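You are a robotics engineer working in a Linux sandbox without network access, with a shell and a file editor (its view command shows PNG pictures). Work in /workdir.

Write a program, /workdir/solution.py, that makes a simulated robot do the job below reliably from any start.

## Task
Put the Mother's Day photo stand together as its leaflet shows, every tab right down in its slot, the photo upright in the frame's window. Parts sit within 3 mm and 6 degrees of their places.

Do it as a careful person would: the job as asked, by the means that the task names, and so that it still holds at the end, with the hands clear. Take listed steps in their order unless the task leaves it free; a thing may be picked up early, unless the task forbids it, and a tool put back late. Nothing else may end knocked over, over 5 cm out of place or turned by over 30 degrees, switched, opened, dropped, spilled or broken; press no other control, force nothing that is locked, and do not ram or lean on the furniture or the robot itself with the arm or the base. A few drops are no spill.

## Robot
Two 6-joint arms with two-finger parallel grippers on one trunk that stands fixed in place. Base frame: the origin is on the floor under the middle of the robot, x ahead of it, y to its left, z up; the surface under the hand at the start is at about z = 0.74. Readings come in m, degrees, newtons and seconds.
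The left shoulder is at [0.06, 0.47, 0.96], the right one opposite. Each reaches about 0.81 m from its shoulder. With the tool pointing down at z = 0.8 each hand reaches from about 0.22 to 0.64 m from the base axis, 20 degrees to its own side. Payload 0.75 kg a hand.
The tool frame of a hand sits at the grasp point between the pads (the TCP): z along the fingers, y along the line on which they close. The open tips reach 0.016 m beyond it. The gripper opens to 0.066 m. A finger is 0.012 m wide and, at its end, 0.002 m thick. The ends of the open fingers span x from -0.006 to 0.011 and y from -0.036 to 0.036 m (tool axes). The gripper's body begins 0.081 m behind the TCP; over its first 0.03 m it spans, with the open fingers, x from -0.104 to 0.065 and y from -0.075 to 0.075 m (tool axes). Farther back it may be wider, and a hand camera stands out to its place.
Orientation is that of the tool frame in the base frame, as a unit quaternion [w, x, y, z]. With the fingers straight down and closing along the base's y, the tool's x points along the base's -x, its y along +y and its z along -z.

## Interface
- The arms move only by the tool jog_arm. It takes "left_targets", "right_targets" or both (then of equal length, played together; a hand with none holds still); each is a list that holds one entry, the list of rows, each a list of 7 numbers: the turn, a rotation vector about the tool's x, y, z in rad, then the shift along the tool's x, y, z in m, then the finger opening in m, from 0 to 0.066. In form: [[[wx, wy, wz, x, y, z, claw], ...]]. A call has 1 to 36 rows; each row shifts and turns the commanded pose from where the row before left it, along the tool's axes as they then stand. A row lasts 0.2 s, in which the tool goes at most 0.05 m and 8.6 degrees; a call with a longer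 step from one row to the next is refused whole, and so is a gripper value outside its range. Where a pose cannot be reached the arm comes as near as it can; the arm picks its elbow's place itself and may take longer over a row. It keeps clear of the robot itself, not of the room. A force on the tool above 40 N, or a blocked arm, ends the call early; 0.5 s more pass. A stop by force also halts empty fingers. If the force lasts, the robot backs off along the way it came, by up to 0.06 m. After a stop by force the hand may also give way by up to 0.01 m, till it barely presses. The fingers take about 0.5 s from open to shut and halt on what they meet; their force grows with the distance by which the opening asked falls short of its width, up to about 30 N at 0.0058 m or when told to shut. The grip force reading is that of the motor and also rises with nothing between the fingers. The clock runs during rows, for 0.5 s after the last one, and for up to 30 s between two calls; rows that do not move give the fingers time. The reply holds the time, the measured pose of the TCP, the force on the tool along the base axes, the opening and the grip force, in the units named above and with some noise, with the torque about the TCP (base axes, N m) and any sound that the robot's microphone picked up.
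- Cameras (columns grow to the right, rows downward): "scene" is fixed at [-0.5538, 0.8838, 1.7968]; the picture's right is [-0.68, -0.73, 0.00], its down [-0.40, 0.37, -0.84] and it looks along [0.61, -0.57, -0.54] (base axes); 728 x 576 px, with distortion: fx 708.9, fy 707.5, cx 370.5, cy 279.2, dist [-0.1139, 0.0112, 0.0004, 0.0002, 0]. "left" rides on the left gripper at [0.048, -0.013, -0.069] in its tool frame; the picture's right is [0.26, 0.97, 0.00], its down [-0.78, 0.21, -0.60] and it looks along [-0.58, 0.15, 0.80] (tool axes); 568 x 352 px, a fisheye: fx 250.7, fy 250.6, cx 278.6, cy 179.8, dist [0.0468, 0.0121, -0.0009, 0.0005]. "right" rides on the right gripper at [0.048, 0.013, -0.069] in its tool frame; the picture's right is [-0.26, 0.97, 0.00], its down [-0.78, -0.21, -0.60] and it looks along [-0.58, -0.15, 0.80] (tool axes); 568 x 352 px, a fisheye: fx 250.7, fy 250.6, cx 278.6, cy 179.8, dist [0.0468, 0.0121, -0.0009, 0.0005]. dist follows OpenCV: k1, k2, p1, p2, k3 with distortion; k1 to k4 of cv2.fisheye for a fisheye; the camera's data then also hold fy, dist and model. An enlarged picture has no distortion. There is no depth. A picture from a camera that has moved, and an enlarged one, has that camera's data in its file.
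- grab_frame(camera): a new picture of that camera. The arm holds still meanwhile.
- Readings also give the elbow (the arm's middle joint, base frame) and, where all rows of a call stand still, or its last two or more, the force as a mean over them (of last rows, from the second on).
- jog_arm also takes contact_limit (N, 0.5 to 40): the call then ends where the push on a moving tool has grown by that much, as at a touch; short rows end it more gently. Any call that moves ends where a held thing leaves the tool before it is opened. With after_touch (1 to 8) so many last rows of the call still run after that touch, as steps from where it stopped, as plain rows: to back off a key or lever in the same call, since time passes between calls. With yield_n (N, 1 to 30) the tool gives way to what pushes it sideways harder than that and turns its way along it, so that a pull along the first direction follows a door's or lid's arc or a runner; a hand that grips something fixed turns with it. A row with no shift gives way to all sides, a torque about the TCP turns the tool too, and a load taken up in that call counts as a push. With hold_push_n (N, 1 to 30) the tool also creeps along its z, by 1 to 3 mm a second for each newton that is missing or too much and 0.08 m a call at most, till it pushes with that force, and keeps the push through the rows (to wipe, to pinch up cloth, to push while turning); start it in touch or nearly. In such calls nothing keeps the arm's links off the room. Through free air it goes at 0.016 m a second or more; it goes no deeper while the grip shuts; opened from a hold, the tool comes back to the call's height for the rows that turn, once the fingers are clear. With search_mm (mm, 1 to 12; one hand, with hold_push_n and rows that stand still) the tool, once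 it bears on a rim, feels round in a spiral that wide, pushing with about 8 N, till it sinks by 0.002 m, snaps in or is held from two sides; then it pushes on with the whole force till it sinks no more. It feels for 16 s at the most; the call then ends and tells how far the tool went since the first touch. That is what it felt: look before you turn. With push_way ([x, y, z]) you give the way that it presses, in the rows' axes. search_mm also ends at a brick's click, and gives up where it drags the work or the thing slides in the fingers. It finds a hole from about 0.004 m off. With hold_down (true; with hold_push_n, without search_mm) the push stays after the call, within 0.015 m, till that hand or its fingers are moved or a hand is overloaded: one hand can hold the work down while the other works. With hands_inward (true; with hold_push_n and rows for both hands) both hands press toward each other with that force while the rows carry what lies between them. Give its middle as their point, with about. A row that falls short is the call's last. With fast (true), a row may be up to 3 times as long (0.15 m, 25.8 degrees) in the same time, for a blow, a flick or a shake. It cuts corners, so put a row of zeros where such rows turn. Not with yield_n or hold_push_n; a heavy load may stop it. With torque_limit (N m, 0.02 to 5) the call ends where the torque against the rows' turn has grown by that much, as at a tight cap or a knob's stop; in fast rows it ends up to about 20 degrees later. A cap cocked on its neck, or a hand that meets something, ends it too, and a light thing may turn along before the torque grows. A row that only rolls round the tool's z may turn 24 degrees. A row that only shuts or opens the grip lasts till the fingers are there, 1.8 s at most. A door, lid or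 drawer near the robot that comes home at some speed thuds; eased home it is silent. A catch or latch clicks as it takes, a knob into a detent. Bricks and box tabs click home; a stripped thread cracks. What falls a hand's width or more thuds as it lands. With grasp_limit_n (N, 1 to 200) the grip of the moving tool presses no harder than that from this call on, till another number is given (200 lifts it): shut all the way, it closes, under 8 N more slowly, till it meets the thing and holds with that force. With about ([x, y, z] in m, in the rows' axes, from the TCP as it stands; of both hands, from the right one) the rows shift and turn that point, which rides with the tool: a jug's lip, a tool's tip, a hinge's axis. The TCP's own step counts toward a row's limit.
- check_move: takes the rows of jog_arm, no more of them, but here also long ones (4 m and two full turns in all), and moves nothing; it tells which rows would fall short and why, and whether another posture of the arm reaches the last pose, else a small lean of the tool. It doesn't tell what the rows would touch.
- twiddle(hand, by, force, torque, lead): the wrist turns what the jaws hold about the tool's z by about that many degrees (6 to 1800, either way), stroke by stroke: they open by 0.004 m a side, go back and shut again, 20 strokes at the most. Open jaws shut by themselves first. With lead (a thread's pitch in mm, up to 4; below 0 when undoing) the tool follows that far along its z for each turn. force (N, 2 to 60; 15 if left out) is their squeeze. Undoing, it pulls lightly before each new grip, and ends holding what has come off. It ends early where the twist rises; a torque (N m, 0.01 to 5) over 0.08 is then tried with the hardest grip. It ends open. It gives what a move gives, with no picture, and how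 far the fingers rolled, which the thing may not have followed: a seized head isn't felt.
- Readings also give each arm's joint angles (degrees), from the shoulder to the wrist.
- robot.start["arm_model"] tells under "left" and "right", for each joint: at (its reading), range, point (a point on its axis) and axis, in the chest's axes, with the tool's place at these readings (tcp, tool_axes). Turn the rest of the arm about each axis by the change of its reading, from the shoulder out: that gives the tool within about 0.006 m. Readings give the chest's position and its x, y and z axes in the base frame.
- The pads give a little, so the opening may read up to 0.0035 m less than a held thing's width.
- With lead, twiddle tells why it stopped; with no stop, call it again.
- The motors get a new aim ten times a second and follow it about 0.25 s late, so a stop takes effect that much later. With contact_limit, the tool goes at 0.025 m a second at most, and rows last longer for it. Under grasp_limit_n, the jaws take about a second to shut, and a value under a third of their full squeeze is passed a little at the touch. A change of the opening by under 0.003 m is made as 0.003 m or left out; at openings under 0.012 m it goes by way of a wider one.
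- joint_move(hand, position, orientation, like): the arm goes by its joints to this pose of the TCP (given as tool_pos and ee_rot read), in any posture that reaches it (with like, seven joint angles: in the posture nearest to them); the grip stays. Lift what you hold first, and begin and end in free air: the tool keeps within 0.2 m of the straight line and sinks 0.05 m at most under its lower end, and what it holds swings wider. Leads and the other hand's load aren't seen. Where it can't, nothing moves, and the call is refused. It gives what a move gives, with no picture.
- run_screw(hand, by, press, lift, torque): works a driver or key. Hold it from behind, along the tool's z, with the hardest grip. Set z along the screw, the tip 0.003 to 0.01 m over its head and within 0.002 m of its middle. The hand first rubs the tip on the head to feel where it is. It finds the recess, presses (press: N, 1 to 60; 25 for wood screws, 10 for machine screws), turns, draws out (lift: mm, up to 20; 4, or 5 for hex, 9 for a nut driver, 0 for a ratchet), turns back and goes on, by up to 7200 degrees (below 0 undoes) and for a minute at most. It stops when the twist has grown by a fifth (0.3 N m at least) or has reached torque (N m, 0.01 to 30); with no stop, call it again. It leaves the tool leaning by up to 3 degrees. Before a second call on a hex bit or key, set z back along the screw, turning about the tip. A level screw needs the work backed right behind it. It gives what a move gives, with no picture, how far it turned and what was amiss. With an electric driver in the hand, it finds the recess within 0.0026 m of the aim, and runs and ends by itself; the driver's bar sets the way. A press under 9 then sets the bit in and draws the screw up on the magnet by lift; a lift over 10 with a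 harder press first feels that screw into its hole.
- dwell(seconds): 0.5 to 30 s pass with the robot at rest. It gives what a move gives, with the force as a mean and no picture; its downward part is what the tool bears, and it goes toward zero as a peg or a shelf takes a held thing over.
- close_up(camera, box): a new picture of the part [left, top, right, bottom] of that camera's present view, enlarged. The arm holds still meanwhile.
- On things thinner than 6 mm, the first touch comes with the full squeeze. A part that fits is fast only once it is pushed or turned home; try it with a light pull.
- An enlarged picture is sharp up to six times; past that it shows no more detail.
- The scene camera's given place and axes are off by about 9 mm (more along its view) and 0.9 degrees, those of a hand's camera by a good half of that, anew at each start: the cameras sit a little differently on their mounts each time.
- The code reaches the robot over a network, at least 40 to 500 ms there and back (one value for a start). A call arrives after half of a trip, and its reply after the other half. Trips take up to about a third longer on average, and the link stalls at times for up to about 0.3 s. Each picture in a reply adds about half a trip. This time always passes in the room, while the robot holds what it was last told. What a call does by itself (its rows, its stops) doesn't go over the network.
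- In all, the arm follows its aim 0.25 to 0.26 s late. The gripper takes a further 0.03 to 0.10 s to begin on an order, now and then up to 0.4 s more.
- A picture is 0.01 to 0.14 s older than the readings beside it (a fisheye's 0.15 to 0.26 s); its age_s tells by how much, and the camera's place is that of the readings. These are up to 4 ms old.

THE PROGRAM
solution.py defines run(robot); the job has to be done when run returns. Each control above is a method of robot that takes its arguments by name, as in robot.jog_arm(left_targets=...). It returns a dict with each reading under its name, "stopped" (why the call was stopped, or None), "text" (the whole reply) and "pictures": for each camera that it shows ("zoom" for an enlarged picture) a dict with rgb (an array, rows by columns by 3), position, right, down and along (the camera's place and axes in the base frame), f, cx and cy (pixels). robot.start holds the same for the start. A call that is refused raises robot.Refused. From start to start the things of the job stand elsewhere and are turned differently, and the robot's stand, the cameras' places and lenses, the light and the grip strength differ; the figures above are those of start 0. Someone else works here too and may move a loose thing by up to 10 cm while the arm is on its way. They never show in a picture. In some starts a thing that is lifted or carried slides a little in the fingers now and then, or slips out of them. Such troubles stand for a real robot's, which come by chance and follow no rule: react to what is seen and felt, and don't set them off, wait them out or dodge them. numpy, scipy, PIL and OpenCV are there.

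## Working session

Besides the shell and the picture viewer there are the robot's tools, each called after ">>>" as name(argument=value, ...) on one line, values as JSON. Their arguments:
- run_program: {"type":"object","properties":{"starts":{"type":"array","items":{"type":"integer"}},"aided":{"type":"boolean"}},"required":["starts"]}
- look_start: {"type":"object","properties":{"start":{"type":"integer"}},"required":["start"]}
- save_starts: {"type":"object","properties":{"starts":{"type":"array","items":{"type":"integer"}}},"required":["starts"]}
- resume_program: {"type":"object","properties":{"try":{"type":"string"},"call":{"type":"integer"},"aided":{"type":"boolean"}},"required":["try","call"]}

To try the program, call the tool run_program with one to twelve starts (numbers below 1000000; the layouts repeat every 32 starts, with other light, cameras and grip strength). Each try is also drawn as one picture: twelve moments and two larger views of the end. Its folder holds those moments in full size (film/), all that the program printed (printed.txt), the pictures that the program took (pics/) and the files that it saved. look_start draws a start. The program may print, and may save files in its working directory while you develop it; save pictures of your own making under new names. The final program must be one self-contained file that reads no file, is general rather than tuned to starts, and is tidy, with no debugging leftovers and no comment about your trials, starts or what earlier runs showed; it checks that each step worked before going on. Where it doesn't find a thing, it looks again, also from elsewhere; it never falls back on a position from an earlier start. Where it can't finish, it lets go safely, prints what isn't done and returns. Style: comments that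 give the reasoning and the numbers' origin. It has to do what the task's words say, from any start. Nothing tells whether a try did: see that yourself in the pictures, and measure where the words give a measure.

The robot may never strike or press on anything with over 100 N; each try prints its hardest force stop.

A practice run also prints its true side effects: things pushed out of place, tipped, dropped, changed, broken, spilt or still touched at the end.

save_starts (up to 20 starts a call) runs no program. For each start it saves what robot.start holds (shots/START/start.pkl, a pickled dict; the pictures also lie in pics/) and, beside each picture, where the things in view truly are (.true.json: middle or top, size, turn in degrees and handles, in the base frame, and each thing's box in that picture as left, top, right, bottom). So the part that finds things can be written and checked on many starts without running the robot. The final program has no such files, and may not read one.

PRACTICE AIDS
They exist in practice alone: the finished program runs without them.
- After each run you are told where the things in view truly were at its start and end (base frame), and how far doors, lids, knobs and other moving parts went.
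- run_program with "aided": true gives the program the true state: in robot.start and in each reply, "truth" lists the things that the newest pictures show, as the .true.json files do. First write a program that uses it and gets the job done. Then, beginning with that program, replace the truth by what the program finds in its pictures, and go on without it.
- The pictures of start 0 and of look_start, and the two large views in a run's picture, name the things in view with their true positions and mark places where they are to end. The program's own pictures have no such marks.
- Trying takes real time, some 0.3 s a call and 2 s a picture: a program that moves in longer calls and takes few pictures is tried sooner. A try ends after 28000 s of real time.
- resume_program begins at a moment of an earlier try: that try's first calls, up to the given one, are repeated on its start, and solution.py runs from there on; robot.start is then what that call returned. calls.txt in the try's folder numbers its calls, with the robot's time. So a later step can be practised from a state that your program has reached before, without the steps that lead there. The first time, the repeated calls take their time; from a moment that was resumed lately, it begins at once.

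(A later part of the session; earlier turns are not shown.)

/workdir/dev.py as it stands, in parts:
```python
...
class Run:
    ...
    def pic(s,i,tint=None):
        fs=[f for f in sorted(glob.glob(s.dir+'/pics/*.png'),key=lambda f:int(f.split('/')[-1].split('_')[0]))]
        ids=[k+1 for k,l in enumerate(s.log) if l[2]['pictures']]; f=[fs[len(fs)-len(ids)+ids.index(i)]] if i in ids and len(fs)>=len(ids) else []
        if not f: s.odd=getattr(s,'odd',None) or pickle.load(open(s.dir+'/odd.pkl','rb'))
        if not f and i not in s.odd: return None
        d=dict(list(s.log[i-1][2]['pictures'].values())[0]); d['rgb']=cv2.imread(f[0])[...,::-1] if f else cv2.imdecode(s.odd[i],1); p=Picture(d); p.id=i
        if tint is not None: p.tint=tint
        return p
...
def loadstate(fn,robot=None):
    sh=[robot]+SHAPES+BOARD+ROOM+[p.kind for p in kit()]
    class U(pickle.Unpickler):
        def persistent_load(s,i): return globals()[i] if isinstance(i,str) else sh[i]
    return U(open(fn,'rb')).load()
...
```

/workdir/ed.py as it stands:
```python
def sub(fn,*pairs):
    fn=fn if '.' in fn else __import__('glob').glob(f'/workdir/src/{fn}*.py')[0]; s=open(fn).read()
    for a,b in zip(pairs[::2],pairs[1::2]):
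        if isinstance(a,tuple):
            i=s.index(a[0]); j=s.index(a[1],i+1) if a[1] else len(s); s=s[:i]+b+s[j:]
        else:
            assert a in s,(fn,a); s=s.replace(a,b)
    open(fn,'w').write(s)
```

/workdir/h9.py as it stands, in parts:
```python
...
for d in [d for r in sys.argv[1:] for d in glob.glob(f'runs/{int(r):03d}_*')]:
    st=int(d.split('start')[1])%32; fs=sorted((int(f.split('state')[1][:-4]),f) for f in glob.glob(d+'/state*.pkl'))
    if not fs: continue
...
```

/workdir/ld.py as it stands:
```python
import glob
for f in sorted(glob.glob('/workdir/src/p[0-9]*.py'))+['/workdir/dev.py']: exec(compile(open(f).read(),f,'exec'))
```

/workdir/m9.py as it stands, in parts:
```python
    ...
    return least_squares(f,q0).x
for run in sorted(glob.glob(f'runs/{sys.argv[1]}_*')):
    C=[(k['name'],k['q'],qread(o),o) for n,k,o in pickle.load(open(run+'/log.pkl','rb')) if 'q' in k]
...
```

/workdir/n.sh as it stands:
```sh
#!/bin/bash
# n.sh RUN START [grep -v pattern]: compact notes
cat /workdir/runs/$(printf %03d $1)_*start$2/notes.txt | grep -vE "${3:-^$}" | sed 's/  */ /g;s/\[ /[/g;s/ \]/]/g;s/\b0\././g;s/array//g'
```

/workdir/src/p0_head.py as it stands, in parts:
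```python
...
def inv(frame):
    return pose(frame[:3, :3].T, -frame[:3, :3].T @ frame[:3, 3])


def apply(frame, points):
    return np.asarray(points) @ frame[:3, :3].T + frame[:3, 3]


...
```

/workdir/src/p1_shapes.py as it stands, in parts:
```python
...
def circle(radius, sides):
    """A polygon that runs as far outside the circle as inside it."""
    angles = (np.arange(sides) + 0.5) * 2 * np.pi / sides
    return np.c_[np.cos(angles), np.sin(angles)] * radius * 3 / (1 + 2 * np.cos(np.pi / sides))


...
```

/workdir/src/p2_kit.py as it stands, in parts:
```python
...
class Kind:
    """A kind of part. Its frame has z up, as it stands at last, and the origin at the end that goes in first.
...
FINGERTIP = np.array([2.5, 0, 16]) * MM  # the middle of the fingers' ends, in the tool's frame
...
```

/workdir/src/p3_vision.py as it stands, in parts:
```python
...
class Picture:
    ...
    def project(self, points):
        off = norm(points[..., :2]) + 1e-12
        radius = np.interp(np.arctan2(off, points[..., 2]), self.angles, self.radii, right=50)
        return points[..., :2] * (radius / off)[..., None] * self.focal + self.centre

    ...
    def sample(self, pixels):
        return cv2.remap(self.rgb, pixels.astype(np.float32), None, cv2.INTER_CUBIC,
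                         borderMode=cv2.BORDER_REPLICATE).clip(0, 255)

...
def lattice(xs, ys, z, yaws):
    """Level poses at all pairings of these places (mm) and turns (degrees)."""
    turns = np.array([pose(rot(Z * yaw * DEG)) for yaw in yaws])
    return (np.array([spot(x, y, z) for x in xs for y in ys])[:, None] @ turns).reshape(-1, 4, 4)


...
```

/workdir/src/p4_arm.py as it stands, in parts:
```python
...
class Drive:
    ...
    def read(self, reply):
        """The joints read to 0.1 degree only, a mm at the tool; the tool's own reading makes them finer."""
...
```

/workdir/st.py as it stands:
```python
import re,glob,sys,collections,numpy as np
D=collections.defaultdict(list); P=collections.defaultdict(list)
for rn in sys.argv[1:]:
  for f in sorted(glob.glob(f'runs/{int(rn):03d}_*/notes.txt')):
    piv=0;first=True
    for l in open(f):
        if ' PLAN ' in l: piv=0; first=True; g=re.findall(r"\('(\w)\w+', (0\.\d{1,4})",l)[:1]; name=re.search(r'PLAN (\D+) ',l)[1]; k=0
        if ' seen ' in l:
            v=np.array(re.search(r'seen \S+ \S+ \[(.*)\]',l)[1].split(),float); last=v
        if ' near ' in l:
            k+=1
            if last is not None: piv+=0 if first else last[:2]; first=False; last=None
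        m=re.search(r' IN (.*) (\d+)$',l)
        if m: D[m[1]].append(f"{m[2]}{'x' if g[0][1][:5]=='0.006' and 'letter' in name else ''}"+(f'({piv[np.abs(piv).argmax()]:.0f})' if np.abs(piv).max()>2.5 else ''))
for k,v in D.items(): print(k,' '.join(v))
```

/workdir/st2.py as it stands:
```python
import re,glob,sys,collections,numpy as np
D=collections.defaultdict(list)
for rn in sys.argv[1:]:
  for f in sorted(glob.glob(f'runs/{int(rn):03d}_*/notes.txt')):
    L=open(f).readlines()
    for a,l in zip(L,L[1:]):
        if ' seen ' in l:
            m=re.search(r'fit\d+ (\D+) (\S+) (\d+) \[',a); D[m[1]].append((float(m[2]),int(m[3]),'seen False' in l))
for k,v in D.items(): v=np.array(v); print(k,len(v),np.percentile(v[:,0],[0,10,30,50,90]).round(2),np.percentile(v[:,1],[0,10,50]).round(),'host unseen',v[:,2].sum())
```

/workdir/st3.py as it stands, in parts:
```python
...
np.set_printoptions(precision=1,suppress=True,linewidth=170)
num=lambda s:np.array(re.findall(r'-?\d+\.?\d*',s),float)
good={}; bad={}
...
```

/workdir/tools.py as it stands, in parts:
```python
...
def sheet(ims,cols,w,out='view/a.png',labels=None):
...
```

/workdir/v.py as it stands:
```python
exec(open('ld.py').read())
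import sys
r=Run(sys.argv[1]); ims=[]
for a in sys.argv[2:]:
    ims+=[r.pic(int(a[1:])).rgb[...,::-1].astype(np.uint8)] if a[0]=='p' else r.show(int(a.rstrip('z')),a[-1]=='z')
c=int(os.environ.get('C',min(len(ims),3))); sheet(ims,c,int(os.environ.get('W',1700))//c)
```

>>> run_program(starts=[33,38,43,44,46,49,50,51,52,88,62,63], aided=true)

```text
start 33: the program ran to its end; ended at 2558 s after 884 calls; force stops 0; side effects: none; picture: runs/032_start33/film.png
truly, at the start (base frame, m): pocket frame middle [0.587, 0.259, 0.831], turned -90.0 degrees; mounted photo middle [0.504, 0.259, 0.81], turned -90.0 degrees; heart crest middle [0.417, 0.259, 0.779], turned -90.0 degrees; sloping strut middle [0.571, -0.341, 0.799], turned -90.0 degrees; navy dress form middle [0.587, -0.241, 0.84], turned -90.0 degrees; little sun hat middle [0.318, 0.199, 0.757], turned 50.0 degrees; letter m middle [0.497, -0.206, 0.772], turned -90.0 degrees; letter o middle [0.497, -0.336, 0.773], turned -90.0 degrees; letter m middle [0.497, -0.271, 0.772], turned -90.0 degrees; matchbox planter middle [0.389, 0.001, 0.763], turned -2.0 degrees; short paper rose middle [0.415, -0.483, 0.749], turned 171.0 degrees; short paper rose middle [0.331, -0.144, 0.758], turned 179.0 degrees; tall paper rose middle [0.617, -0.106, 0.755], turned -17.0 degrees; photo stand project board middle [0.462, -0.006, 0.753], turned -90.0 degrees; slotted base middle [0.502, -0.006, 0.759], turned -90.0 degrees
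truly, at the end (base frame, m): pocket frame middle [0.514, 0.056, 0.838], turned -90.0 degrees; mounted photo middle [0.514, 0.056, 0.845], turned -90.0 degrees; heart crest middle [0.514, 0.057, 0.935], turned -91.0 degrees; sloping strut middle [0.539, 0.056, 0.805], turned -91.0 degrees; navy dress form middle [0.526, -0.06, 0.847], turned -90.0 degrees; little sun hat middle [0.527, -0.06, 0.935], turned 125.0 degrees; letter m middle [0.471, 0.02, 0.779], turned -90.0 degrees; letter o middle [0.471, 0.057, 0.779], turned -90.0 degrees; letter m middle [0.471, 0.094, 0.779], turned -91.0 degrees; matchbox planter middle [0.473, -0.086, 0.777], turned 89.0 degrees; short paper rose middle [0.474, -0.103, 0.797], turned -180.0 degrees; short paper rose middle [0.473, -0.068, 0.797], turned 149.0 degrees; tall paper rose middle [0.475, -0.085, 0.808], turned 151.0 degrees; cardboard base middle [0.577, 0.455, 0.745], turned 92.0 degrees
The photo stand is put together.
884 calls 3139 s, cpu 197

start 38: the program ran to its end; ended at 1905 s after 718 calls; force stops 0; side effects: none; picture: runs/032_start38/film.png
truly, at the start (base frame, m): pocket frame middle [0.537, 0.259, 0.831], turned -90.0 degrees; mounted photo middle [0.454, 0.259, 0.81], turned -90.0 degrees; heart crest middle [0.367, 0.259, 0.779], turned -90.0 degrees; sloping strut middle [0.521, -0.341, 0.799], turned -90.0 degrees; navy dress form middle [0.537, -0.241, 0.84], turned -90.0 degrees; little sun hat middle [0.554, -0.055, 0.757], turned 180.0 degrees; letter m middle [0.447, -0.206, 0.772], turned -90.0 degrees; letter o middle [0.447, -0.336, 0.773], turned -90.0 degrees; letter m middle [0.447, -0.271, 0.772], turned -90.0 degrees; matchbox planter middle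 [0.311, -0.16, 0.763], turned 175.0 degrees; short paper rose middle [0.491, -0.204, 0.758], turned -46.0 degrees; short paper rose middle [0.295, 0.042, 0.758], turned -25.0 degrees; tall paper rose middle [0.403, -0.328, 0.755], turned 167.0 degrees; slotted base middle [0.452, -0.006, 0.759], turned -90.0 degrees; photo stand project board middle [0.412, -0.006, 0.753], turned -90.0 degrees; photo stand leaflet middle [0.724, 0.027, 0.873], turned -97.0 degrees
truly, at the end (base frame, m): pocket frame middle [0.462, 0.053, 0.838], turned -90.0 degrees; mounted photo middle [0.462, 0.053, 0.845], turned -90.0 degrees; heart crest middle [0.462, 0.053, 0.935], turned -90.0 degrees; sloping strut middle [0.487, 0.053, 0.805], turned -90.0 degrees; navy dress form middle [0.476, -0.062, 0.847], turned -90.0 degrees; little sun hat middle [0.476, -0.062, 0.935], turned -176.0 degrees; letter m middle [0.419, 0.017, 0.779], turned -90.0 degrees; letter o middle [0.419, 0.055, 0.779], turned -90.0 degrees; letter m middle [0.418, 0.092, 0.779], turned -90.0 degrees; matchbox planter middle [0.423, -0.089, 0.777], turned 90.0 degrees; short paper rose middle [0.423, -0.071, 0.797], turned -166.0 degrees; short paper rose middle [0.422, -0.106, 0.797], turned 60.0 degrees; tall paper rose middle [0.424, -0.09, 0.808], turned 89.0 degrees; cardboard base middle [0.547, 0.47, 0.745], turned 96.0 degrees
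The photo stand is put together.
718 calls 2411 s, cpu 173

start 43: the program ran to its end; ended at 2821 s after 1049 calls; force stops 0; side effects: none; picture: runs/032_start43/film.png
truly, at the start (base frame, m): pocket frame middle [0.587, 0.259, 0.831], turned -90.0 degrees; mounted photo middle [0.504, 0.259, 0.81], turned -90.0 degrees; heart crest middle [0.417, 0.259, 0.779], turned -90.0 degrees; sloping strut middle [0.571, -0.341, 0.799], turned -90.0 degrees; navy dress form middle [0.587, -0.241, 0.84], turned -90.0 degrees; little sun hat middle [0.342, 0.141, 0.757], turned -81.0 degrees; letter m middle [0.497, -0.206, 0.772], turned -90.0 degrees; letter o middle [0.497, -0.336, 0.773], turned -90.0 degrees; letter m middle [0.497, -0.271, 0.772], turned -90.0 degrees; matchbox planter middle [0.388, -0.016, 0.763], turned -147.0 degrees; short paper rose middle [0.381, 0.052, 0.758], turned -94.0 degrees; short paper rose middle [0.594, -0.027, 0.758], turned -14.0 degrees; tall paper rose middle [0.622, -0.254, 0.755], turned 164.0 degrees; photo stand project board middle [0.462, -0.006, 0.753], turned -90.0 degrees; slotted base middle [0.502, -0.006, 0.759], turned -90.0 degrees; photo stand leaflet middle [0.773, -0.104, 0.873], turned -85.0 degrees
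truly, at the end (base frame, m): pocket frame middle [0.517, 0.052, 0.838], turned -90.0 degrees; mounted photo middle [0.517, 0.052, 0.845], turned -90.0 degrees; heart crest middle [0.517, 0.053, 0.935], turned -90.0 degrees; sloping strut middle [0.542, 0.052, 0.805], turned -90.0 degrees; navy dress form middle [0.531, -0.063, 0.847], turned -89.0 degrees; little sun hat middle [0.531, -0.063, 0.935], turned -99.0 degrees; letter m middle [0.474, 0.016, 0.779], turned -90.0 degrees; letter o middle [0.474, 0.053, 0.779], turned -90.0 degrees; letter m middle [0.474, 0.09, 0.779], turned -90.0 degrees; matchbox planter middle [0.479, -0.09, 0.777], turned -90.0 degrees; short paper rose middle [0.478, -0.108, 0.797], turned 136.0 degrees; short paper rose middle [0.478, -0.073, 0.797], turned 165.0 degrees; tall paper rose middle [0.478, -0.09, 0.808], turned -104.0 degrees; cardboard base middle [0.608, 0.492, 0.745], turned 87.0 degrees
The photo stand is put together.
1049 calls 3598 s, cpu 222

start 44: the program ran to its end; ended at 3613 s after 1234 calls; force stops 0; side effects: none; picture: runs/032_start44/film.png
truly, at the start (base frame, m): pocket frame middle [0.637, 0.209, 0.831], turned -90.0 degrees; mounted photo middle [0.554, 0.209, 0.81], turned -90.0 degrees; heart crest middle [0.467, 0.209, 0.779], turned -90.0 degrees; sloping strut middle [0.621, -0.391, 0.799], turned -90.0 degrees; navy dress form middle [0.637, -0.291, 0.84], turned -90.0 degrees; little sun hat middle [0.367, -0.145, 0.757], turned -112.0 degrees; letter m middle [0.547, -0.256, 0.772], turned -90.0 degrees; letter o middle [0.547, -0.386, 0.773], turned -90.0 degrees; letter m middle [0.547, -0.321, 0.772], turned -90.0 degrees; matchbox planter middle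 [0.405, 0.128, 0.763], turned 110.0 degrees; short paper rose middle [0.507, -0.429, 0.754], turned 171.0 degrees; short paper rose middle [0.378, -0.227, 0.758], turned 98.0 degrees; tall paper rose middle [0.724, -0.442, 0.747], turned 142.0 degrees; photo stand project board middle [0.512, -0.056, 0.753], turned -90.0 degrees; slotted base middle [0.552, -0.056, 0.759], turned -90.0 degrees
truly, at the end (base frame, m): pocket frame middle [0.562, 0.0, 0.838], turned -91.0 degrees; mounted photo middle [0.563, -0.001, 0.845], turned -91.0 degrees; heart crest middle [0.562, 0.0, 0.935], turned -91.0 degrees; sloping strut middle [0.588, -0.001, 0.805], turned -91.0 degrees; navy dress form middle [0.575, -0.116, 0.847], turned -91.0 degrees; little sun hat middle [0.575, -0.116, 0.935], turned -59.0 degrees; letter m middle [0.519, -0.036, 0.779], turned -91.0 degrees; letter o middle [0.52, 0.001, 0.779], turned -91.0 degrees; letter m middle [0.52, 0.038, 0.779], turned -91.0 degrees; matchbox planter middle [0.522, -0.142, 0.777], turned 89.0 degrees; short paper rose middle [0.522, -0.125, 0.797], turned 74.0 degrees; short paper rose middle [0.521, -0.159, 0.797], turned 134.0 degrees; tall paper rose middle [0.521, -0.141, 0.808], turned 73.0 degrees
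The photo stand is put together.
1234 calls 3665 s, cpu 250

start 46: the program ran to its end; ended at 1980 s after 667 calls; force stops 0; side effects: none; picture: runs/032_start46/film.png
truly, at the start (base frame, m): pocket frame middle [0.537, 0.159, 0.831], turned -90.0 degrees; mounted photo middle [0.454, 0.159, 0.81], turned -90.0 degrees; heart crest middle [0.367, 0.159, 0.779], turned -90.0 degrees; sloping strut middle [0.521, -0.441, 0.799], turned -90.0 degrees; navy dress form middle [0.537, -0.341, 0.84], turned -90.0 degrees; little sun hat middle [0.353, 0.069, 0.757], turned 122.0 degrees; letter m middle [0.447, -0.306, 0.772], turned -90.0 degrees; letter o middle [0.447, -0.436, 0.773], turned -90.0 degrees; letter m middle [0.447, -0.371, 0.772], turned -90.0 degrees; matchbox planter middle [0.314, -0.059, 0.763], turned 31.0 degrees; short paper rose middle [0.521, -0.478, 0.758], turned 96.0 degrees; tall paper rose middle [0.354, -0.222, 0.755], turned 124.0 degrees; slotted base middle [0.452, -0.106, 0.759], turned -90.0 degrees; photo stand project board middle [0.412, -0.106, 0.753], turned -90.0 degrees; cardboard base middle [0.465, 0.353, 0.745], turned 87.0 degrees; photo stand leaflet middle [0.738, -0.09, 0.873], turned -91.0 degrees
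truly, at the end (base frame, m): pocket frame middle [0.462, -0.048, 0.838], turned -90.0 degrees; mounted photo middle [0.462, -0.048, 0.845], turned -90.0 degrees; heart crest middle [0.462, -0.049, 0.935], turned -90.0 degrees; sloping strut middle [0.487, -0.049, 0.805], turned -90.0 degrees; navy dress form middle [0.476, -0.163, 0.847], turned -90.0 degrees; little sun hat middle [0.476, -0.163, 0.935], turned 94.0 degrees; letter m middle [0.419, -0.084, 0.779], turned -90.0 degrees; letter o middle [0.419, -0.047, 0.779], turned -91.0 degrees; letter m middle [0.419, -0.01, 0.779], turned -90.0 degrees; matchbox planter middle [0.422, -0.19, 0.777], turned 90.0 degrees; short paper rose middle [0.423, -0.208, 0.797], turned -148.0 degrees; short paper rose middle [0.422, -0.173, 0.797], turned 179.0 degrees; tall paper rose middle [0.424, -0.191, 0.808], turned -165.0 degrees; cardboard base middle [0.465, 0.353, 0.745], turned 87.0 degrees
The photo stand is put together.
667 calls 2429 s, cpu 145

start 49: the program ran to its end; ended at 2102 s after 704 calls; force stops 0; side effects: none; picture: runs/032_start49/film.png
truly, at the start (base frame, m): pocket frame middle [0.637, 0.209, 0.831], turned -90.0 degrees; mounted photo middle [0.554, 0.209, 0.81], turned -90.0 degrees; heart crest middle [0.467, 0.209, 0.779], turned -90.0 degrees; sloping strut middle [0.621, -0.391, 0.799], turned -90.0 degrees; navy dress form middle [0.637, -0.291, 0.84], turned -90.0 degrees; little sun hat middle [0.397, -0.235, 0.757], turned 97.0 degrees; letter m middle [0.547, -0.256, 0.772], turned -90.0 degrees; letter o middle [0.547, -0.386, 0.773], turned -90.0 degrees; letter m middle [0.547, -0.321, 0.772], turned -90.0 degrees; matchbox planter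 middle [0.328, -0.047, 0.76], turned 9.0 degrees; short paper rose middle [0.391, 0.01, 0.758], turned 67.0 degrees; short paper rose middle [0.36, -0.308, 0.758], turned 160.0 degrees; tall paper rose middle [0.591, -0.295, 0.755], turned 179.0 degrees; photo stand project board middle [0.512, -0.056, 0.753], turned -90.0 degrees; slotted base middle [0.552, -0.056, 0.759], turned -90.0 degrees
truly, at the end (base frame, m): pocket frame middle [0.565, 0.002, 0.838], turned -90.0 degrees; mounted photo middle [0.564, 0.002, 0.845], turned -90.0 degrees; heart crest middle [0.564, 0.001, 0.935], turned -90.0 degrees; navy dress form middle [0.578, -0.113, 0.847], turned -90.0 degrees; little sun hat middle [0.578, -0.112, 0.935], turned -174.0 degrees; letter m middle [0.521, -0.033, 0.779], turned -89.0 degrees; letter o middle [0.522, 0.003, 0.779], turned -90.0 degrees; letter m middle [0.522, 0.04, 0.779], turned -91.0 degrees; matchbox planter middle [0.524, -0.14, 0.777], turned 90.0 degrees; short paper rose middle [0.524, -0.156, 0.797], turned 92.0 degrees; short paper rose middle [0.524, -0.123, 0.797], turned 150.0 degrees; tall paper rose middle [0.523, -0.138, 0.808], turned 105.0 degrees; cardboard base middle [0.622, 0.432, 0.745], turned 80.0 degrees
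The photo stand is put together.
704 calls 2609 s, cpu 150

start 50: the program ran to its end; ended at 2255 s after 887 calls; force stops 0; side effects: none; picture: runs/032_start50/film.png
truly, at the start (base frame, m): pocket frame middle [0.587, 0.259, 0.831], turned -90.0 degrees; mounted photo middle [0.504, 0.259, 0.81], turned -90.0 degrees; heart crest middle [0.417, 0.259, 0.779], turned -90.0 degrees; sloping strut middle [0.571, -0.341, 0.799], turned -90.0 degrees; navy dress form middle [0.587, -0.241, 0.84], turned -90.0 degrees; little sun hat middle [0.542, 0.221, 0.757], turned 178.0 degrees; letter m middle [0.497, -0.206, 0.772], turned -90.0 degrees; letter o middle [0.497, -0.336, 0.773], turned -90.0 degrees; letter m middle [0.497, -0.271, 0.772], turned -90.0 degrees; matchbox planter middle [0.304, 0.054, 0.763], turned 29.0 degrees; short paper rose middle [0.282, -0.066, 0.758], turned -95.0 degrees; short paper rose middle [0.623, -0.006, 0.758], turned -110.0 degrees; tall paper rose middle [0.343, -0.203, 0.755], turned 100.0 degrees; photo stand project board middle [0.462, -0.006, 0.753], turned -90.0 degrees; slotted base middle [0.502, -0.006, 0.759], turned -90.0 degrees
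truly, at the end (base frame, m): pocket frame middle [0.516, 0.047, 0.838], turned -92.0 degrees; mounted photo middle [0.516, 0.046, 0.845], turned -91.0 degrees; heart crest middle [0.516, 0.046, 0.935], turned -92.0 degrees; sloping strut middle [0.541, 0.046, 0.805], turned -92.0 degrees; navy dress form middle [0.526, -0.068, 0.847], turned -91.0 degrees; little sun hat middle [0.527, -0.069, 0.935], turned 130.0 degrees; letter m middle [0.472, 0.012, 0.779], turned -92.0 degrees; letter o middle [0.473, 0.05, 0.779], turned -92.0 degrees; letter m middle [0.474, 0.086, 0.779], turned -92.0 degrees; matchbox planter middle [0.473, -0.094, 0.777], turned 88.0 degrees; short paper rose middle [0.473, -0.076, 0.797], turned -121.0 degrees; short paper rose middle [0.473, -0.11, 0.797], turned 150.0 degrees; tall paper rose middle [0.473, -0.092, 0.808], turned 148.0 degrees
The photo stand is put together.
887 calls 2986 s, cpu 192

start 51: the program ran to its end; ended at 2636 s after 971 calls; force stops 0; side effects: none; picture: runs/032_start51/film.png
truly, at the start (base frame, m): pocket frame middle [0.587, 0.259, 0.831], turned -90.0 degrees; mounted photo middle [0.504, 0.259, 0.81], turned -90.0 degrees; heart crest middle [0.417, 0.259, 0.779], turned -90.0 degrees; sloping strut middle [0.571, -0.341, 0.799], turned -90.0 degrees; navy dress form middle [0.587, -0.241, 0.84], turned -90.0 degrees; little sun hat middle [0.335, 0.086, 0.757], turned -86.0 degrees; letter m middle [0.497, -0.206, 0.772], turned -90.0 degrees; letter o middle [0.497, -0.336, 0.773], turned -90.0 degrees; letter m middle [0.497, -0.271, 0.772], turned -90.0 degrees; matchbox planter middle [0.372, -0.393, 0.761], turned -45.0 degrees; short paper rose middle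 [0.338, -0.32, 0.758], turned -90.0 degrees; short paper rose middle [0.532, -0.221, 0.758], turned -7.0 degrees; tall paper rose middle [0.333, -0.264, 0.755], turned 2.0 degrees; photo stand project board middle [0.462, -0.006, 0.753], turned -90.0 degrees; slotted base middle [0.502, -0.006, 0.759], turned -90.0 degrees
truly, at the end (base frame, m): pocket frame middle [0.508, 0.043, 0.838], turned -90.0 degrees; mounted photo middle [0.509, 0.043, 0.845], turned -90.0 degrees; heart crest middle [0.508, 0.045, 0.935], turned -90.0 degrees; sloping strut middle [0.534, 0.043, 0.805], turned -90.0 degrees; navy dress form middle [0.522, -0.071, 0.847], turned -90.0 degrees; little sun hat middle [0.522, -0.071, 0.935], turned -74.0 degrees; letter m middle [0.466, 0.008, 0.779], turned -90.0 degrees; letter o middle [0.466, 0.045, 0.779], turned -90.0 degrees; letter m middle [0.466, 0.082, 0.779], turned -90.0 degrees; matchbox planter middle [0.468, -0.098, 0.777], turned 90.0 degrees; short paper rose middle [0.468, -0.116, 0.797], turned 165.0 degrees; short paper rose middle [0.469, -0.081, 0.797], turned -179.0 degrees; tall paper rose middle [0.467, -0.098, 0.808], turned 105.0 degrees; cardboard base middle [0.561, 0.504, 0.745], turned 102.0 degrees
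The photo stand is put together.
971 calls 3368 s, cpu 203

start 52: the program ran to its end; ended at 1886 s after 667 calls; force stops 0; side effects: none; picture: runs/032_start52/film.png
truly, at the start (base frame, m): pocket frame middle [0.587, 0.159, 0.831], turned -90.0 degrees; mounted photo middle [0.504, 0.159, 0.81], turned -90.0 degrees; heart crest middle [0.417, 0.159, 0.779], turned -90.0 degrees; sloping strut middle [0.571, -0.441, 0.799], turned -90.0 degrees; navy dress form middle [0.587, -0.341, 0.84], turned -90.0 degrees; little sun hat middle [0.346, 0.053, 0.757], turned 50.0 degrees; letter m middle [0.497, -0.306, 0.772], turned -90.0 degrees; letter o middle [0.497, -0.436, 0.773], turned -90.0 degrees; letter m middle [0.497, -0.371, 0.772], turned -90.0 degrees; matchbox planter middle [0.311, -0.176, 0.763], turned 119.0 degrees; short paper rose middle [0.6, -0.254, 0.758], turned -109.0 degrees; short paper rose middle [0.543, -0.363, 0.758], turned 168.0 degrees; tall paper rose middle [0.322, -0.442, 0.755], turned -116.0 degrees; photo stand project board middle [0.462, -0.106, 0.753], turned -90.0 degrees; slotted base middle [0.502, -0.106, 0.759], turned -90.0 degrees; photo stand leaflet middle [0.777, -0.09, 0.873], turned -97.0 degrees
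truly, at the end (base frame, m): pocket frame middle [0.511, -0.05, 0.838], turned -90.0 degrees; mounted photo middle [0.512, -0.05, 0.845], turned -90.0 degrees; heart crest middle [0.512, -0.051, 0.935], turned -90.0 degrees; sloping strut middle [0.537, -0.05, 0.805], turned -91.0 degrees; navy dress form middle [0.525, -0.165, 0.847], turned -90.0 degrees; little sun hat middle [0.525, -0.165, 0.935], turned 92.0 degrees; letter m middle [0.469, -0.086, 0.779], turned -90.0 degrees; letter o middle [0.468, -0.049, 0.779], turned -90.0 degrees; letter m middle [0.469, -0.012, 0.779], turned -90.0 degrees; matchbox planter middle [0.472, -0.192, 0.777], turned 90.0 degrees; short paper rose middle [0.473, -0.21, 0.797], turned -150.0 degrees; short paper rose middle [0.473, -0.176, 0.797], turned 165.0 degrees; tall paper rose middle [0.472, -0.193, 0.808], turned 44.0 degrees
The photo stand is put together.
667 calls 2351 s, cpu 149

start 88: the program ran to its end; ended at 2690 s after 1028 calls; force stops 0; side effects: none; picture: runs/032_start88/film.png
truly, at the start (base frame, m): pocket frame middle [0.587, 0.259, 0.831], turned -90.0 degrees; mounted photo middle [0.504, 0.259, 0.81], turned -90.0 degrees; heart crest middle [0.417, 0.259, 0.779], turned -90.0 degrees; sloping strut middle [0.571, -0.341, 0.799], turned -90.0 degrees; navy dress form middle [0.587, -0.241, 0.84], turned -90.0 degrees; little sun hat middle [0.361, 0.307, 0.757], turned -167.0 degrees; letter m middle [0.497, -0.206, 0.772], turned -90.0 degrees; letter o middle [0.497, -0.336, 0.773], turned -90.0 degrees; letter m middle [0.497, -0.271, 0.772], turned -90.0 degrees; matchbox planter middle [0.374, -0.023, 0.763], turned 51.0 degrees; short paper rose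 middle [0.299, -0.258, 0.758], turned 172.0 degrees; short paper rose middle [0.358, -0.232, 0.758], turned 146.0 degrees; tall paper rose middle [0.371, -0.324, 0.755], turned 18.0 degrees; photo stand project board middle [0.462, -0.006, 0.753], turned -90.0 degrees; slotted base middle [0.502, -0.006, 0.759], turned -90.0 degrees
truly, at the end (base frame, m): pocket frame middle [0.517, 0.049, 0.838], turned -90.0 degrees; mounted photo middle [0.516, 0.048, 0.845], turned -90.0 degrees; heart crest middle [0.517, 0.05, 0.935], turned -90.0 degrees; sloping strut middle [0.542, 0.049, 0.805], turned -90.0 degrees; navy dress form middle [0.53, -0.066, 0.847], turned -90.0 degrees; little sun hat middle [0.531, -0.066, 0.935], turned 91.0 degrees; letter m middle [0.474, 0.014, 0.779], turned -90.0 degrees; letter o middle [0.474, 0.05, 0.779], turned -91.0 degrees; letter m middle [0.474, 0.087, 0.779], turned -91.0 degrees; matchbox planter middle [0.477, -0.093, 0.777], turned 90.0 degrees; short paper rose middle [0.478, -0.076, 0.797], turned 165.0 degrees; short paper rose middle [0.478, -0.109, 0.797], turned 91.0 degrees; tall paper rose middle [0.476, -0.091, 0.808], turned 135.0 degrees; cardboard base middle [0.631, 0.466, 0.745], turned 100.0 degrees
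The photo stand is put together.
1028 calls 3256 s, cpu 238

start 62: the program ran to its end; ended at 2024 s after 733 calls; force stops 0; side effects: none; picture: runs/032_start62/film.png
truly, at the start (base frame, m): pocket frame middle [0.587, 0.209, 0.831], turned -90.0 degrees; mounted photo middle [0.504, 0.209, 0.81], turned -90.0 degrees; heart crest middle [0.417, 0.209, 0.779], turned -90.0 degrees; sloping strut middle [0.571, -0.391, 0.799], turned -90.0 degrees; navy dress form middle [0.587, -0.291, 0.84], turned -90.0 degrees; little sun hat middle [0.326, -0.077, 0.757], turned 109.0 degrees; letter m middle [0.497, -0.256, 0.772], turned -90.0 degrees; letter o middle [0.497, -0.386, 0.773], turned -90.0 degrees; letter m middle [0.497, -0.321, 0.772], turned -90.0 degrees; matchbox planter middle [0.4, 0.0, 0.763], turned -148.0 degrees; short paper rose middle [0.433, -0.225, 0.758], turned 64.0 degrees; short paper rose middle [0.384, -0.282, 0.758], turned -27.0 degrees; tall paper rose middle [0.447, -0.316, 0.755], turned 36.0 degrees; photo stand project board middle [0.462, -0.056, 0.753], turned -90.0 degrees; slotted base middle [0.502, -0.056, 0.759], turned -90.0 degrees; photo stand leaflet middle [0.784, -0.025, 0.873], turned -79.0 degrees
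truly, at the end (base frame, m): pocket frame middle [0.514, 0.002, 0.838], turned -90.0 degrees; mounted photo middle [0.513, 0.002, 0.845], turned -90.0 degrees; heart crest middle [0.514, 0.002, 0.935], turned -90.0 degrees; sloping strut middle [0.539, 0.002, 0.805], turned -90.0 degrees; navy dress form middle [0.527, -0.113, 0.847], turned -91.0 degrees; little sun hat middle [0.527, -0.113, 0.935], turned 35.0 degrees; letter m middle [0.471, -0.033, 0.779], turned -91.0 degrees; letter o middle [0.471, 0.004, 0.779], turned -91.0 degrees; letter m middle [0.471, 0.041, 0.779], turned -91.0 degrees; matchbox planter middle [0.473, -0.139, 0.777], turned -91.0 degrees; short paper rose middle [0.474, -0.122, 0.797], turned 119.0 degrees; short paper rose middle [0.473, -0.157, 0.797], turned -165.0 degrees; tall paper rose middle [0.474, -0.14, 0.808], turned 164.0 degrees; cardboard base middle [0.556, 0.446, 0.745], turned 88.0 degrees
The photo stand is put together.
733 calls 2632 s, cpu 159

start 63: the program ran to its end; ended at 2854 s after 962 calls; force stops 0; side effects: none; picture: runs/032_start63/film.png
truly, at the start (base frame, m): pocket frame middle [0.587, 0.259, 0.831], turned -90.0 degrees; mounted photo middle [0.504, 0.259, 0.81], turned -90.0 degrees; heart crest middle [0.417, 0.259, 0.779], turned -90.0 degrees; sloping strut middle [0.571, -0.341, 0.799], turned -90.0 degrees; navy dress form middle [0.587, -0.241, 0.84], turned -90.0 degrees; little sun hat middle [0.604, 0.081, 0.757], turned -5.0 degrees; letter m middle [0.497, -0.206, 0.772], turned -90.0 degrees; letter o middle [0.497, -0.336, 0.773], turned -90.0 degrees; letter m middle [0.497, -0.271, 0.772], turned -90.0 degrees; matchbox planter middle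 [0.351, 0.059, 0.763], turned -118.0 degrees; short paper rose middle [0.383, -0.013, 0.758], turned -23.0 degrees; short paper rose middle [0.291, 0.015, 0.751], turned -131.0 degrees; tall paper rose middle [0.609, -0.287, 0.755], turned -45.0 degrees; photo stand project board middle [0.462, -0.006, 0.753], turned -90.0 degrees; slotted base middle [0.502, -0.006, 0.759], turned -90.0 degrees
truly, at the end (base frame, m): pocket frame middle [0.513, 0.049, 0.838], turned -89.0 degrees; mounted photo middle [0.513, 0.049, 0.845], turned -89.0 degrees; heart crest middle [0.513, 0.048, 0.935], turned -89.0 degrees; sloping strut middle [0.538, 0.049, 0.805], turned -90.0 degrees; navy dress form middle [0.528, -0.066, 0.847], turned -90.0 degrees; little sun hat middle [0.528, -0.066, 0.935], turned -146.0 degrees; letter m middle [0.47, 0.012, 0.779], turned -89.0 degrees; letter o middle [0.47, 0.049, 0.779], turned -90.0 degrees; letter m middle [0.47, 0.086, 0.779], turned -90.0 degrees; matchbox planter middle [0.475, -0.094, 0.777], turned -90.0 degrees; short paper rose middle [0.476, -0.077, 0.797], turned -179.0 degrees; short paper rose middle [0.475, -0.11, 0.797], turned 152.0 degrees; tall paper rose middle [0.474, -0.094, 0.808], turned -45.0 degrees
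The photo stand is put together.
962 calls 3571 s, cpu 219
```

```bash
cd /workdir; cp -r src /tmp/src_bak11; cp -r src bak_src_032; for d in runs/032_*; do echo "== ${d#*start}: $(grep -E "TROUBLE|BACK OUT|SWIVEL|INSPECT \['|NUDGE|ASIDE|False" $d/notes.txt | sed 's/  */ /g;s/\[ /[/g;s/ \]/]/g;s/\b0\././g' | cut -c1-75 | tr '\n' ';')"; done; python3 st.py 32; python3 st2.py 32
```

```text
== 33: [347] check False [.72 -.57 -.01];[362] check False [1.51 2.49 .04];
== 38: [50] ADVANCE hat ASIDE;[695] seen False True [-.3 -1.65 -. .21 -.11 -19.06];
== 43: [51] ADVANCE second short rose ASIDE;[769] BACK OUT the second short rose is not between the fingers;[773] TROUBLE the second short rose is not between the fingers;[887] seen True False [. -. . -. -. -20.];[933] check False [6.54 -4.89 -.03];[950] check False [1.95 -.14 -.01];[966] check False [1.57 -1.72 -.01];[984] check False [.68 -.62 -.];[1023] INSPECT ['strut'];
== 44: [148] check False [.52 -1.48 .];[365] seen True False [. . . -. -. -13.];[622] check False [-.58 1.35 -.01];[747] TROUBLE the tall rose is nowhere to be seen;[804] TROUBLE the tall rose is nowhere to be seen;[862] TROUBLE the tall rose is nowhere to be seen;[922] TROUBLE the tall rose is nowhere to be seen;[979] TROUBLE the tall rose is nowhere to be seen;[988] INSPECT ['second short rose'];[1043] TROUBLE the tall rose is nowhere to be seen;[1104] TROUBLE the tall rose is elsewhere;[1156] seen False True [1.77 1.23 -.14 -.69 2.89 -6.04];[1156] check False [-.53 2.71 -.02];[1164] seen False True [-.86 -.27 -.51 1.55 -2.66 11.07];[1178] check False [-.56 1.46 -.01];[1195] check False [.85 -2.33 -.01];
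== 46: [577] check False [-1.95 .5 .01];
== 49: [535] check False [-1.52 -.02 -.01];[551] check False [.3 -2.33 .01];
== 50: [54] ADVANCE second short rose ASIDE;[287] seen False False [.79 -.21 -.77 -2.54 -.51 .54];[292] seen False True [-.88 .19 .29 -2.34 2.16 -.84];[305] check False [-.49 -1.37 -.];[319] check False [-.77 1.73 -.];[653] check False [-1.98 .19 -.01];[670] check False [-1.44 .36 -.];[672] BACK OUT the first short rose is not between the fingers;[684] TROUBLE the first short rose is not between the fingers;[839] check False [1.68 2.84 -.];
== 51: [341] check False [.96 -1.88 .02];[367] check False [.9 -.2 .];[438] BACK OUT the right arm does not reach there;[464] TROUBLE the right arm does not reach there;[499] BACK OUT the right arm does not reach there;[535] TROUBLE the right arm does not reach there;[947] seen False True [1.37 -1.73 -. .12 .08 -19.83];
== 52: [254] TROUBLE the hat is not where it was;
== 62: [300] check False [-1.11 .77 .01];[316] check False [1.55 -.61 .02];
== 63: [53] ADVANCE hat ASIDE;[353] check False [.92 -1.26 .];[368] check False [.85 -.36 .];[395] check False [.83 -.56 -.01];[440] check False [.91 -.09 .01];[497] BACK OUT the right arm does not reach there;[522] TROUBLE the right arm does not reach there;
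== 88: [362] seen True False [.06 -.29 -.4 -.96 -1.1 11.6];[449] check False [.84 1.37 .01];[473] check False [1.34 1.64 .02];[487] check False [1.28 .57 .];[802] TROUBLE the planter is elsewhere;
strut 1 3 8 10 2 1 1 1 1 1 2 1
frame 1 1 1 1 2 2 1 6 1 1 1 12
photo 1 1 5 1 1 2 1 1 2 1 5 1
heart crest 1 1 1 1 2 1 1 2 1 2 1 2
dress form 1 3 4 1 2 1 1 4 1 5 2 4
hat 14 1 1 1 1 1 4(4) 6 1 6 10(-4) 5(6)
letter O 3 2 6(8) 1 1 1 2 1 2(9) 1 2 1 1 1 6
left letter M 3 2 1 2 2 1 2 3 1 5 2 1 1 2 3 1 2 1 6
right letter M 1 1 1 1 1 1 1 2 1 2 2 2
planter 3 3 1 1 1 1 3 1 2 1 2 1
first short rose 2 1 1 2 1 3 1 1 1 1 1 1
second short rose 1 1 1 1 2 1 1 1 1 1 1 1
tall rose 1 1 1 5 4 1 2 3 1 1 1 1 1
strut 45 [0.77 0.81 0.86 0.9  0.96] [250. 284. 359.] host unseen 0.0
frame 42 [0.74 0.8  0.91 0.94 0.98] [205. 254. 344.] host unseen 0.0
photo 37 [0.   0.   0.86 0.93 0.98] [  0.   0. 367.] host unseen 0.0
heart crest 29 [0.65 0.71 0.78 0.83 0.88] [473. 514. 575.] host unseen 0.0
dress form 42 [0.28 0.57 0.63 0.68 0.75] [417. 479. 610.] host unseen 0.0
hat 92 [0.44 0.54 0.63 0.69 0.79] [290. 318. 342.] host unseen 2.0
letter O 50 [0.84 0.91 0.95 0.96 0.98] [119. 176. 222.] host unseen 0.0
left letter M 61 [0.81 0.94 0.97 0.98 0.99] [194. 256. 346.] host unseen 0.0
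right letter M 28 [0.91 0.95 0.97 0.97 0.99] [216. 297. 344.] host unseen 0.0
planter 35 [0.78 0.89 0.93 0.96 0.98] [314. 349. 405.] host unseen 0.0
first short rose 47 [0.61 0.68 0.75 0.82 0.94] [ 63.  98. 141.] host unseen 0.0
second short rose 38 [0.62 0.7  0.73 0.78 0.9 ] [ 96. 117. 150.] host unseen 0.0
tall rose 58 [0.01 0.66 0.78 0.85 0.94] [ 48.  82. 142.] host unseen 4.0
```

```bash
cd /workdir && ./n.sh 32 44 'fit|views|pick|shut|checkpoint' | grep -E 'sighting red' | cut -c1-100 | awk 'NR<=8 || NR%3==0' | head -40; cat t6.py | head -30
```

```text
[50] sighting red [171.29 -385.29 745.67] 6 .61 176 -.10
[50] sighting red [171.66 -385.39 745.17] 6 .65 162 .01
[101] sighting red [172.18 -385.41 746.05] 7 .54 239 -.34
[101] sighting red [167.34 -348.5 759.51] 7 .02 271 -.45
[747] sighting red [172.58 -386.02 745.06] 5 .75 192 -.29
[747] sighting red [172.43 -386.05 745.23] 5 .72 191 -.12
[747] sighting red [14.88 89.14 775.71] 1 .00 0 .01
[747] sighting red [22.31 71.72 770.63] 1 .00 0 .01
[804] sighting red [171.72 -385.74 745.85] 7 .67 252 -.04
[862] sighting red [171.61 -385.63 745.39] 7 .66 262 -.08
[979] sighting red [171.7 -385.64 745.99] 7 .68 251 -.05
[1043] sighting red [172.11 -385.58 745.59] 5 .74 208 -.01
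[1125] sighting red [171.17 -385.74 747.47] 3 .85 579 1.41
[1125] sighting red [190.73 -187.92 765.31] 1 .04 71 .24
exec(open('/workdir/ld.py').read())
import sys
n=sys.argv[1]; r=Run(n); s=int(n.split('.')[1]); V,tr,room=survey_views(r); j=Job(Fake(s%32)); j.room=room
nm=[k for k in tr if sys.argv[2] in k][0]; t=tr[nm][int(sys.argv[3]) if sys.argv[3:] else 0]; part=[p for p in j.parts if p.name==NAMES[nm][0]][0]; T=truepose(t,part.kind,origin(s)); c=t['centre']-origin(s); ims=[];lab=[]
for v in sorted(V,key=lambda v:norm(v.pose[:3,3]-c)):
    p=v.pictures[0]; px=p.project(apply(inv(v.pose),c))
    if p.shows(px):
        e=Evidence(v,p,j.things()); h=50*250/norm(v.pose[:3,3]-c)/1000; g=np.stack(np.meshgrid(*[np.linspace(-h,h,200)]*2),-1)+px
        ims.append(p.sample(g)[...,::-1].astype(np.uint8)); lab.append(f'{e.score(part.shape,T[None])[0]:.2f}')
sheet(ims[:12],6,200,labels=lab); print(t)
```

```bash
cd /workdir && ./n.sh 32 51 'fit|views|pick|checkpoint|sighting|sink' | sed -n '/ADVANCE letter O/,/ADVANCE left/p' | cut -c1-140 | head -50; echo; ./n.sh 32 43 'fit|views|checkpoint|sighting|sink' | awk -F'[][]' '$2>=755 && $2<=800' | cut -c1-140
```

```text
[416] ADVANCE letter O 
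[416] PLAN letter O 1.26 [('right', .0305, ([.71, . , -.71]))]
[426] shut 30.00 30.50 30.20 
[438] seen True True [10.76 1.44 -.05 -2.25 4.82 6.4]
[438] BACK OUT the right arm does not reach there
[451] seen True True [.16 .4 .03 -.91 .25 11.04]
[451] room 15.00 [-7.73 1.63 8.18]
[453] near [.13 .24 3.78] peck [-.02 .06 .13 -.33 .47 -3.66] [-2.8 -1.6 2.8]
[455] IN letter O 1
[464] seen True True [-.35 .07 -.06 -.31 .18 -12.88]
[464] TROUBLE the right arm does not reach there
[477] INSPECT []
[477] ADVANCE letter O 
[477] PLAN letter O 2.71 [('right', .0305, ([.5 , . , -.87]))]
[487] shut 30.00 30.50 30.10 
[499] seen True True [3.46 1.64 -.58 .33 1.17 13.12]
[499] BACK OUT the right arm does not reach there
[513] seen True True [.5 -.03 -.06 .67 2. 14.44]
[513] room 15.00 [2.95 -1.91 2.26]
[515] near [-.86 1.21 3.89] peck [-.12 -.22 .27 1.47 .19 -.84] [-4.5 -1.3 7.]
[523] seen True True [.3 9.16 -.21 -4.12 .78 9.59]
[523] room 6.74 [3.14 -11.04 2.32]
[525] near [.31 .75 2.77] peck [-.16 .01 -.07 -.31 -.54 -4.63] [-.4 .5 2.8]
[526] IN letter O 2
[535] seen True True [.22 .37 -.12 .07 -.41 -12.76]
[535] TROUBLE the right arm does not reach there
[546] INSPECT []
[546] ADVANCE letter O 
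[546] PLAN letter O 2.75 [('right', .0305, ([.79, .16, -.59]))]
[555] shut 29.40 30.50 30.10 
[568] seen True True [-6.32 -.49 .15 .45 -4.37 11.48]
[568] room 15.00 [3.87 -.5 -5.35]
[570] near [.03 -.32 5.52] peck [-.27 -.04 .06 .22 -.58 -3.18] [-2.2 -4.5 2.2]
[572] IN letter O 1
[581] seen True True [-.37 -.09 .45 .26 .49 -13.08]
[581] ADVANCE left letter M 

[758] PLAN second short rose .54 [('right', .018000000000000002, ([-.71, . , -.71]))]
[765] pick [-.01 -.04 -.44 .4 -.47 1.53]
[767] shut 19.00 18.00 .60 
[769] holding .48 19.00
[769] BACK OUT the second short rose is not between the fingers
[770] holding .46 19.00
[773] TROUBLE the second short rose is not between the fingers
[782] INSPECT []
[782] ADVANCE second short rose 
[791] PLAN second short rose .77 [('right', .018000000000000002, ([-.87, . , -.5]))]
[798] pick [.17 .2 -. .21 .67 -1.21]
[800] shut 19.00 18.00 1.20 
```

```bash
cd /workdir && cat > h11.py <<'E'
exec(open('ld.py').read())
import re
for d in sorted(glob.glob('runs/032_*')):
    st=d.split('start')[1]; r=Run('32.'+st); L=open(d+'/notes.txt').read().splitlines(); on=False; out=[]
    for l in L:
        if 'ADVANCE' in l: on='letter O' in l
        if on and 'PLAN' in l: out.append('\n  '+re.sub(r'\s+',' ',l.split('array')[1])[:22]); first=True
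        if on and '] shut' in l: c=int(l[1:l.index(']')]); out.append('w '+'/'.join(f"{r.log[k][2]['right_width']*1000:.1f}" for k in (c-1,c,c+1,c+3)))
        if on and '] pick' in l: out.append('dy '+re.findall(r'-?\d+\.?\d*',l.split('pick')[1])[4])
        if on and '] seen' in l and first: out.append('roll '+re.findall(r'-?\d+\.?\d*',l.split('seen')[1])[0]); first=False
    print(st,' '.join(out)[1:])
E
python3 h11.py
```

```text
33   ([ 0.71, 0. , -0.71])) dy 0.8 w 30.0/29.6/29.6/29.6 roll 1.75
38   ([ 0.71, 0. , -0.71])) dy -0.07 w 29.6/29.6/29.6/29.6 roll -0.04
43   ([ 0.71, 0. , -0.71])) dy 0.24 w 29.9/29.9/29.9/29.9 roll -0.36
44   ([ 0.71, 0. , -0.71])) dy -1.45 w 29.9/29.9/29.9/29.9 roll -1.49
46   ([ 0.38, 0. , -0.92])) dy -0.14 w 29.9/29.9/29.9/29.9 roll 0.26
49   ([ 0.71, 0. , -0.71])) dy -0.08 w 29.9/29.9/29.9/29.9 roll -0.19
50   ([ 0.71, 0. , -0.71])) dy 0.07 w 29.7/29.7/29.7/29.7 roll 0.58
51   ([ 0.71, 0. , -0.71])) dy 0.01 w 30.0/30.0/29.7/29.7 roll 10.76 
  ([ 0.5 , 0. , -0.87])) dy -0.09 w 30.0/30.0/30.0/30.0 roll 3.46 
  ([ 0.79, 0.16, -0.59]) dy -0.6 w 29.4/29.4/29.4/29.4 roll -6.32
52   ([ 0.38, 0. , -0.92])) dy 1.38 w 29.7/29.7/29.7/29.7 roll 6.18
62   ([ 0.71, 0. , -0.71])) dy 0.13 w 29.8/29.8/29.8/29.8 roll 0.47
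63   ([ 0.71, 0. , -0.71])) dy -0.38 w 29.8/29.8/29.8/29.8 roll 7.88 
  ([ 0.79, 0.16, -0.59]) dy 0.34 w 29.6/29.6/29.6/29.2 roll -8.67
88   ([ 0.71, 0. , -0.71])) dy -0.16 w 29.8/29.8/29.8/29.8 roll -0.54
```

```bash
cd /workdir && python3 - <<'E'
from ed import sub
sub('p2', "LETTER_O = Kind(\n", "LETTER_O = Kind(  # its rim has 24 flats; gripped across their corners, it would roll\n", "for lean in (0, -15, 15)]", "for lean in (-22.5, -7.5, 7.5, 22.5)]")
E
./n.sh 32 50 'fit|views|checkpoint|sighting' | awk -F'[][]' '$2>=625 && $2<=700' | cut -c1-130; grep -h holding runs/032_*/notes.txt | awk '{print $3}' | sort -n | head -12 | tr '\n' ' '; W=1700 C=3 python3 v.py 32.43 p769 p765 p802 2>&1 | tail -1; sed -n 762,772p runs/032_start43/calls.txt | cut -c1-80
```

```text
[629] pick [.15 .22 -.2 -.15 -.45 .64]
[631] shut 19.40 18.00 1.30 
[633] holding 1.00 19.10
[637] holding 1.00 19.10
[645] seen True True [1.15 -.11 .36 -.43 -.75 12.31]
[645] room 15.00 [-.2 -.75 .48]
[647] near [-.8 -.36 1.1] peck [-.03 .49 -.09 -1.37 .08 -3.16] [-3.1 -1.3 2.3]
[648] sink [-.01 .5 -.22 -1.76 .93 -5.32] [. -.4 2.2]
[653] seen True True [-.44 .84 .07 -1.99 .1 -.37]
[653] check False [-1.98 .19 -.01]
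[655] holding .82 19.10
[661] seen True True [-1.64 -2.21 -.05 .68 -.08 9.46]
[661] room 15.00 [.77 .29 -1.87]
[663] near [-.82 .53 3.08] peck [.03 .32 -.17 -.62 .43 -2.14] [-3.4 -1.7 2.4]
[664] sink [-.09 .38 -.1 -1.4 .01 -5.43] [-3.2 -1.4 2.5]
[670] seen True True [-.45 1. -.6 -1.46 .32 -.27]
[670] check False [-1.44 .36 -.]
[672] holding .50 19.10
[672] BACK OUT the first short rose is not between the fingers
[673] holding .51 19.10
[684] TROUBLE the first short rose is not between the fingers
[694] INSPECT []
[694] ADVANCE first short rose 
0.46 0.48 0.50 0.51 0.59 0.66 0.66 0.69 0.72 0.72 0.74 0.74 AttributeError: 'NoneType' object has no attribute 'rgb'
762 2068.3 s grab_frame
763 2070.1 s jog_arm
764 2071.6 s jog_arm
765 2073.3 s jog_arm
766 2075.0 s jog_arm
767 2076.4 s jog_arm
768 2079.3 s jog_arm
769 2079.4 s grab_frame
770 2079.8 s grab_frame
771 2081.2 s jog_arm
772 2082.8 s jog_arm
```

```bash
cd /workdir && cat > h12.py <<'E'
exec(open('ld.py').read())
import re,sys
rows=[]
for d in sorted(glob.glob(f'runs/{sys.argv[1]}_*')):
    for l in open(d+'/notes.txt'):
        if '] holding' in l: rows.append((float(l.split()[2]),d,int(l[1:l.index(']')])))
rows.sort(); ims=[];lab=[]; last=None
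for v,d,c in rows:
    if len(ims)>=8: break
    if any(x[0]==d and abs(x[1]-c)<6 for x in lab): continue
    r=Run(sys.argv[1]+'.'+d.split('start')[1]); p=r.pic(c); J=loadstate(sorted(glob.glob(d+'/state*.pkl'),key=len)[-1]); arm=J.arms[r.log[c-1][1]['camera']=='right']
    px=p.project(apply(inv(arm.true.lens),FINGERTIP+lattice((-5,5),(-5,5),-4,[0])[:,:3,3])); m=px.mean(0); g=np.stack(np.meshgrid(*[np.linspace(-50,50,400)]*2),-1)+m
    im=np.ascontiguousarray(((p.sample(g)[...,::-1]/255)**.7*255).astype(np.uint8))
    for q in px: cv2.circle(im,tuple(((q-m)*4+200).astype(int).tolist()),3,(255,255,0),-1)
    ims.append(im); lab.append((d,c,v))
sheet(ims,4,400,labels=[f'{d[-2:]} {c} {v}' for d,c,v in lab])
E
python3 h12.py 032
```

```text
(no output)
```

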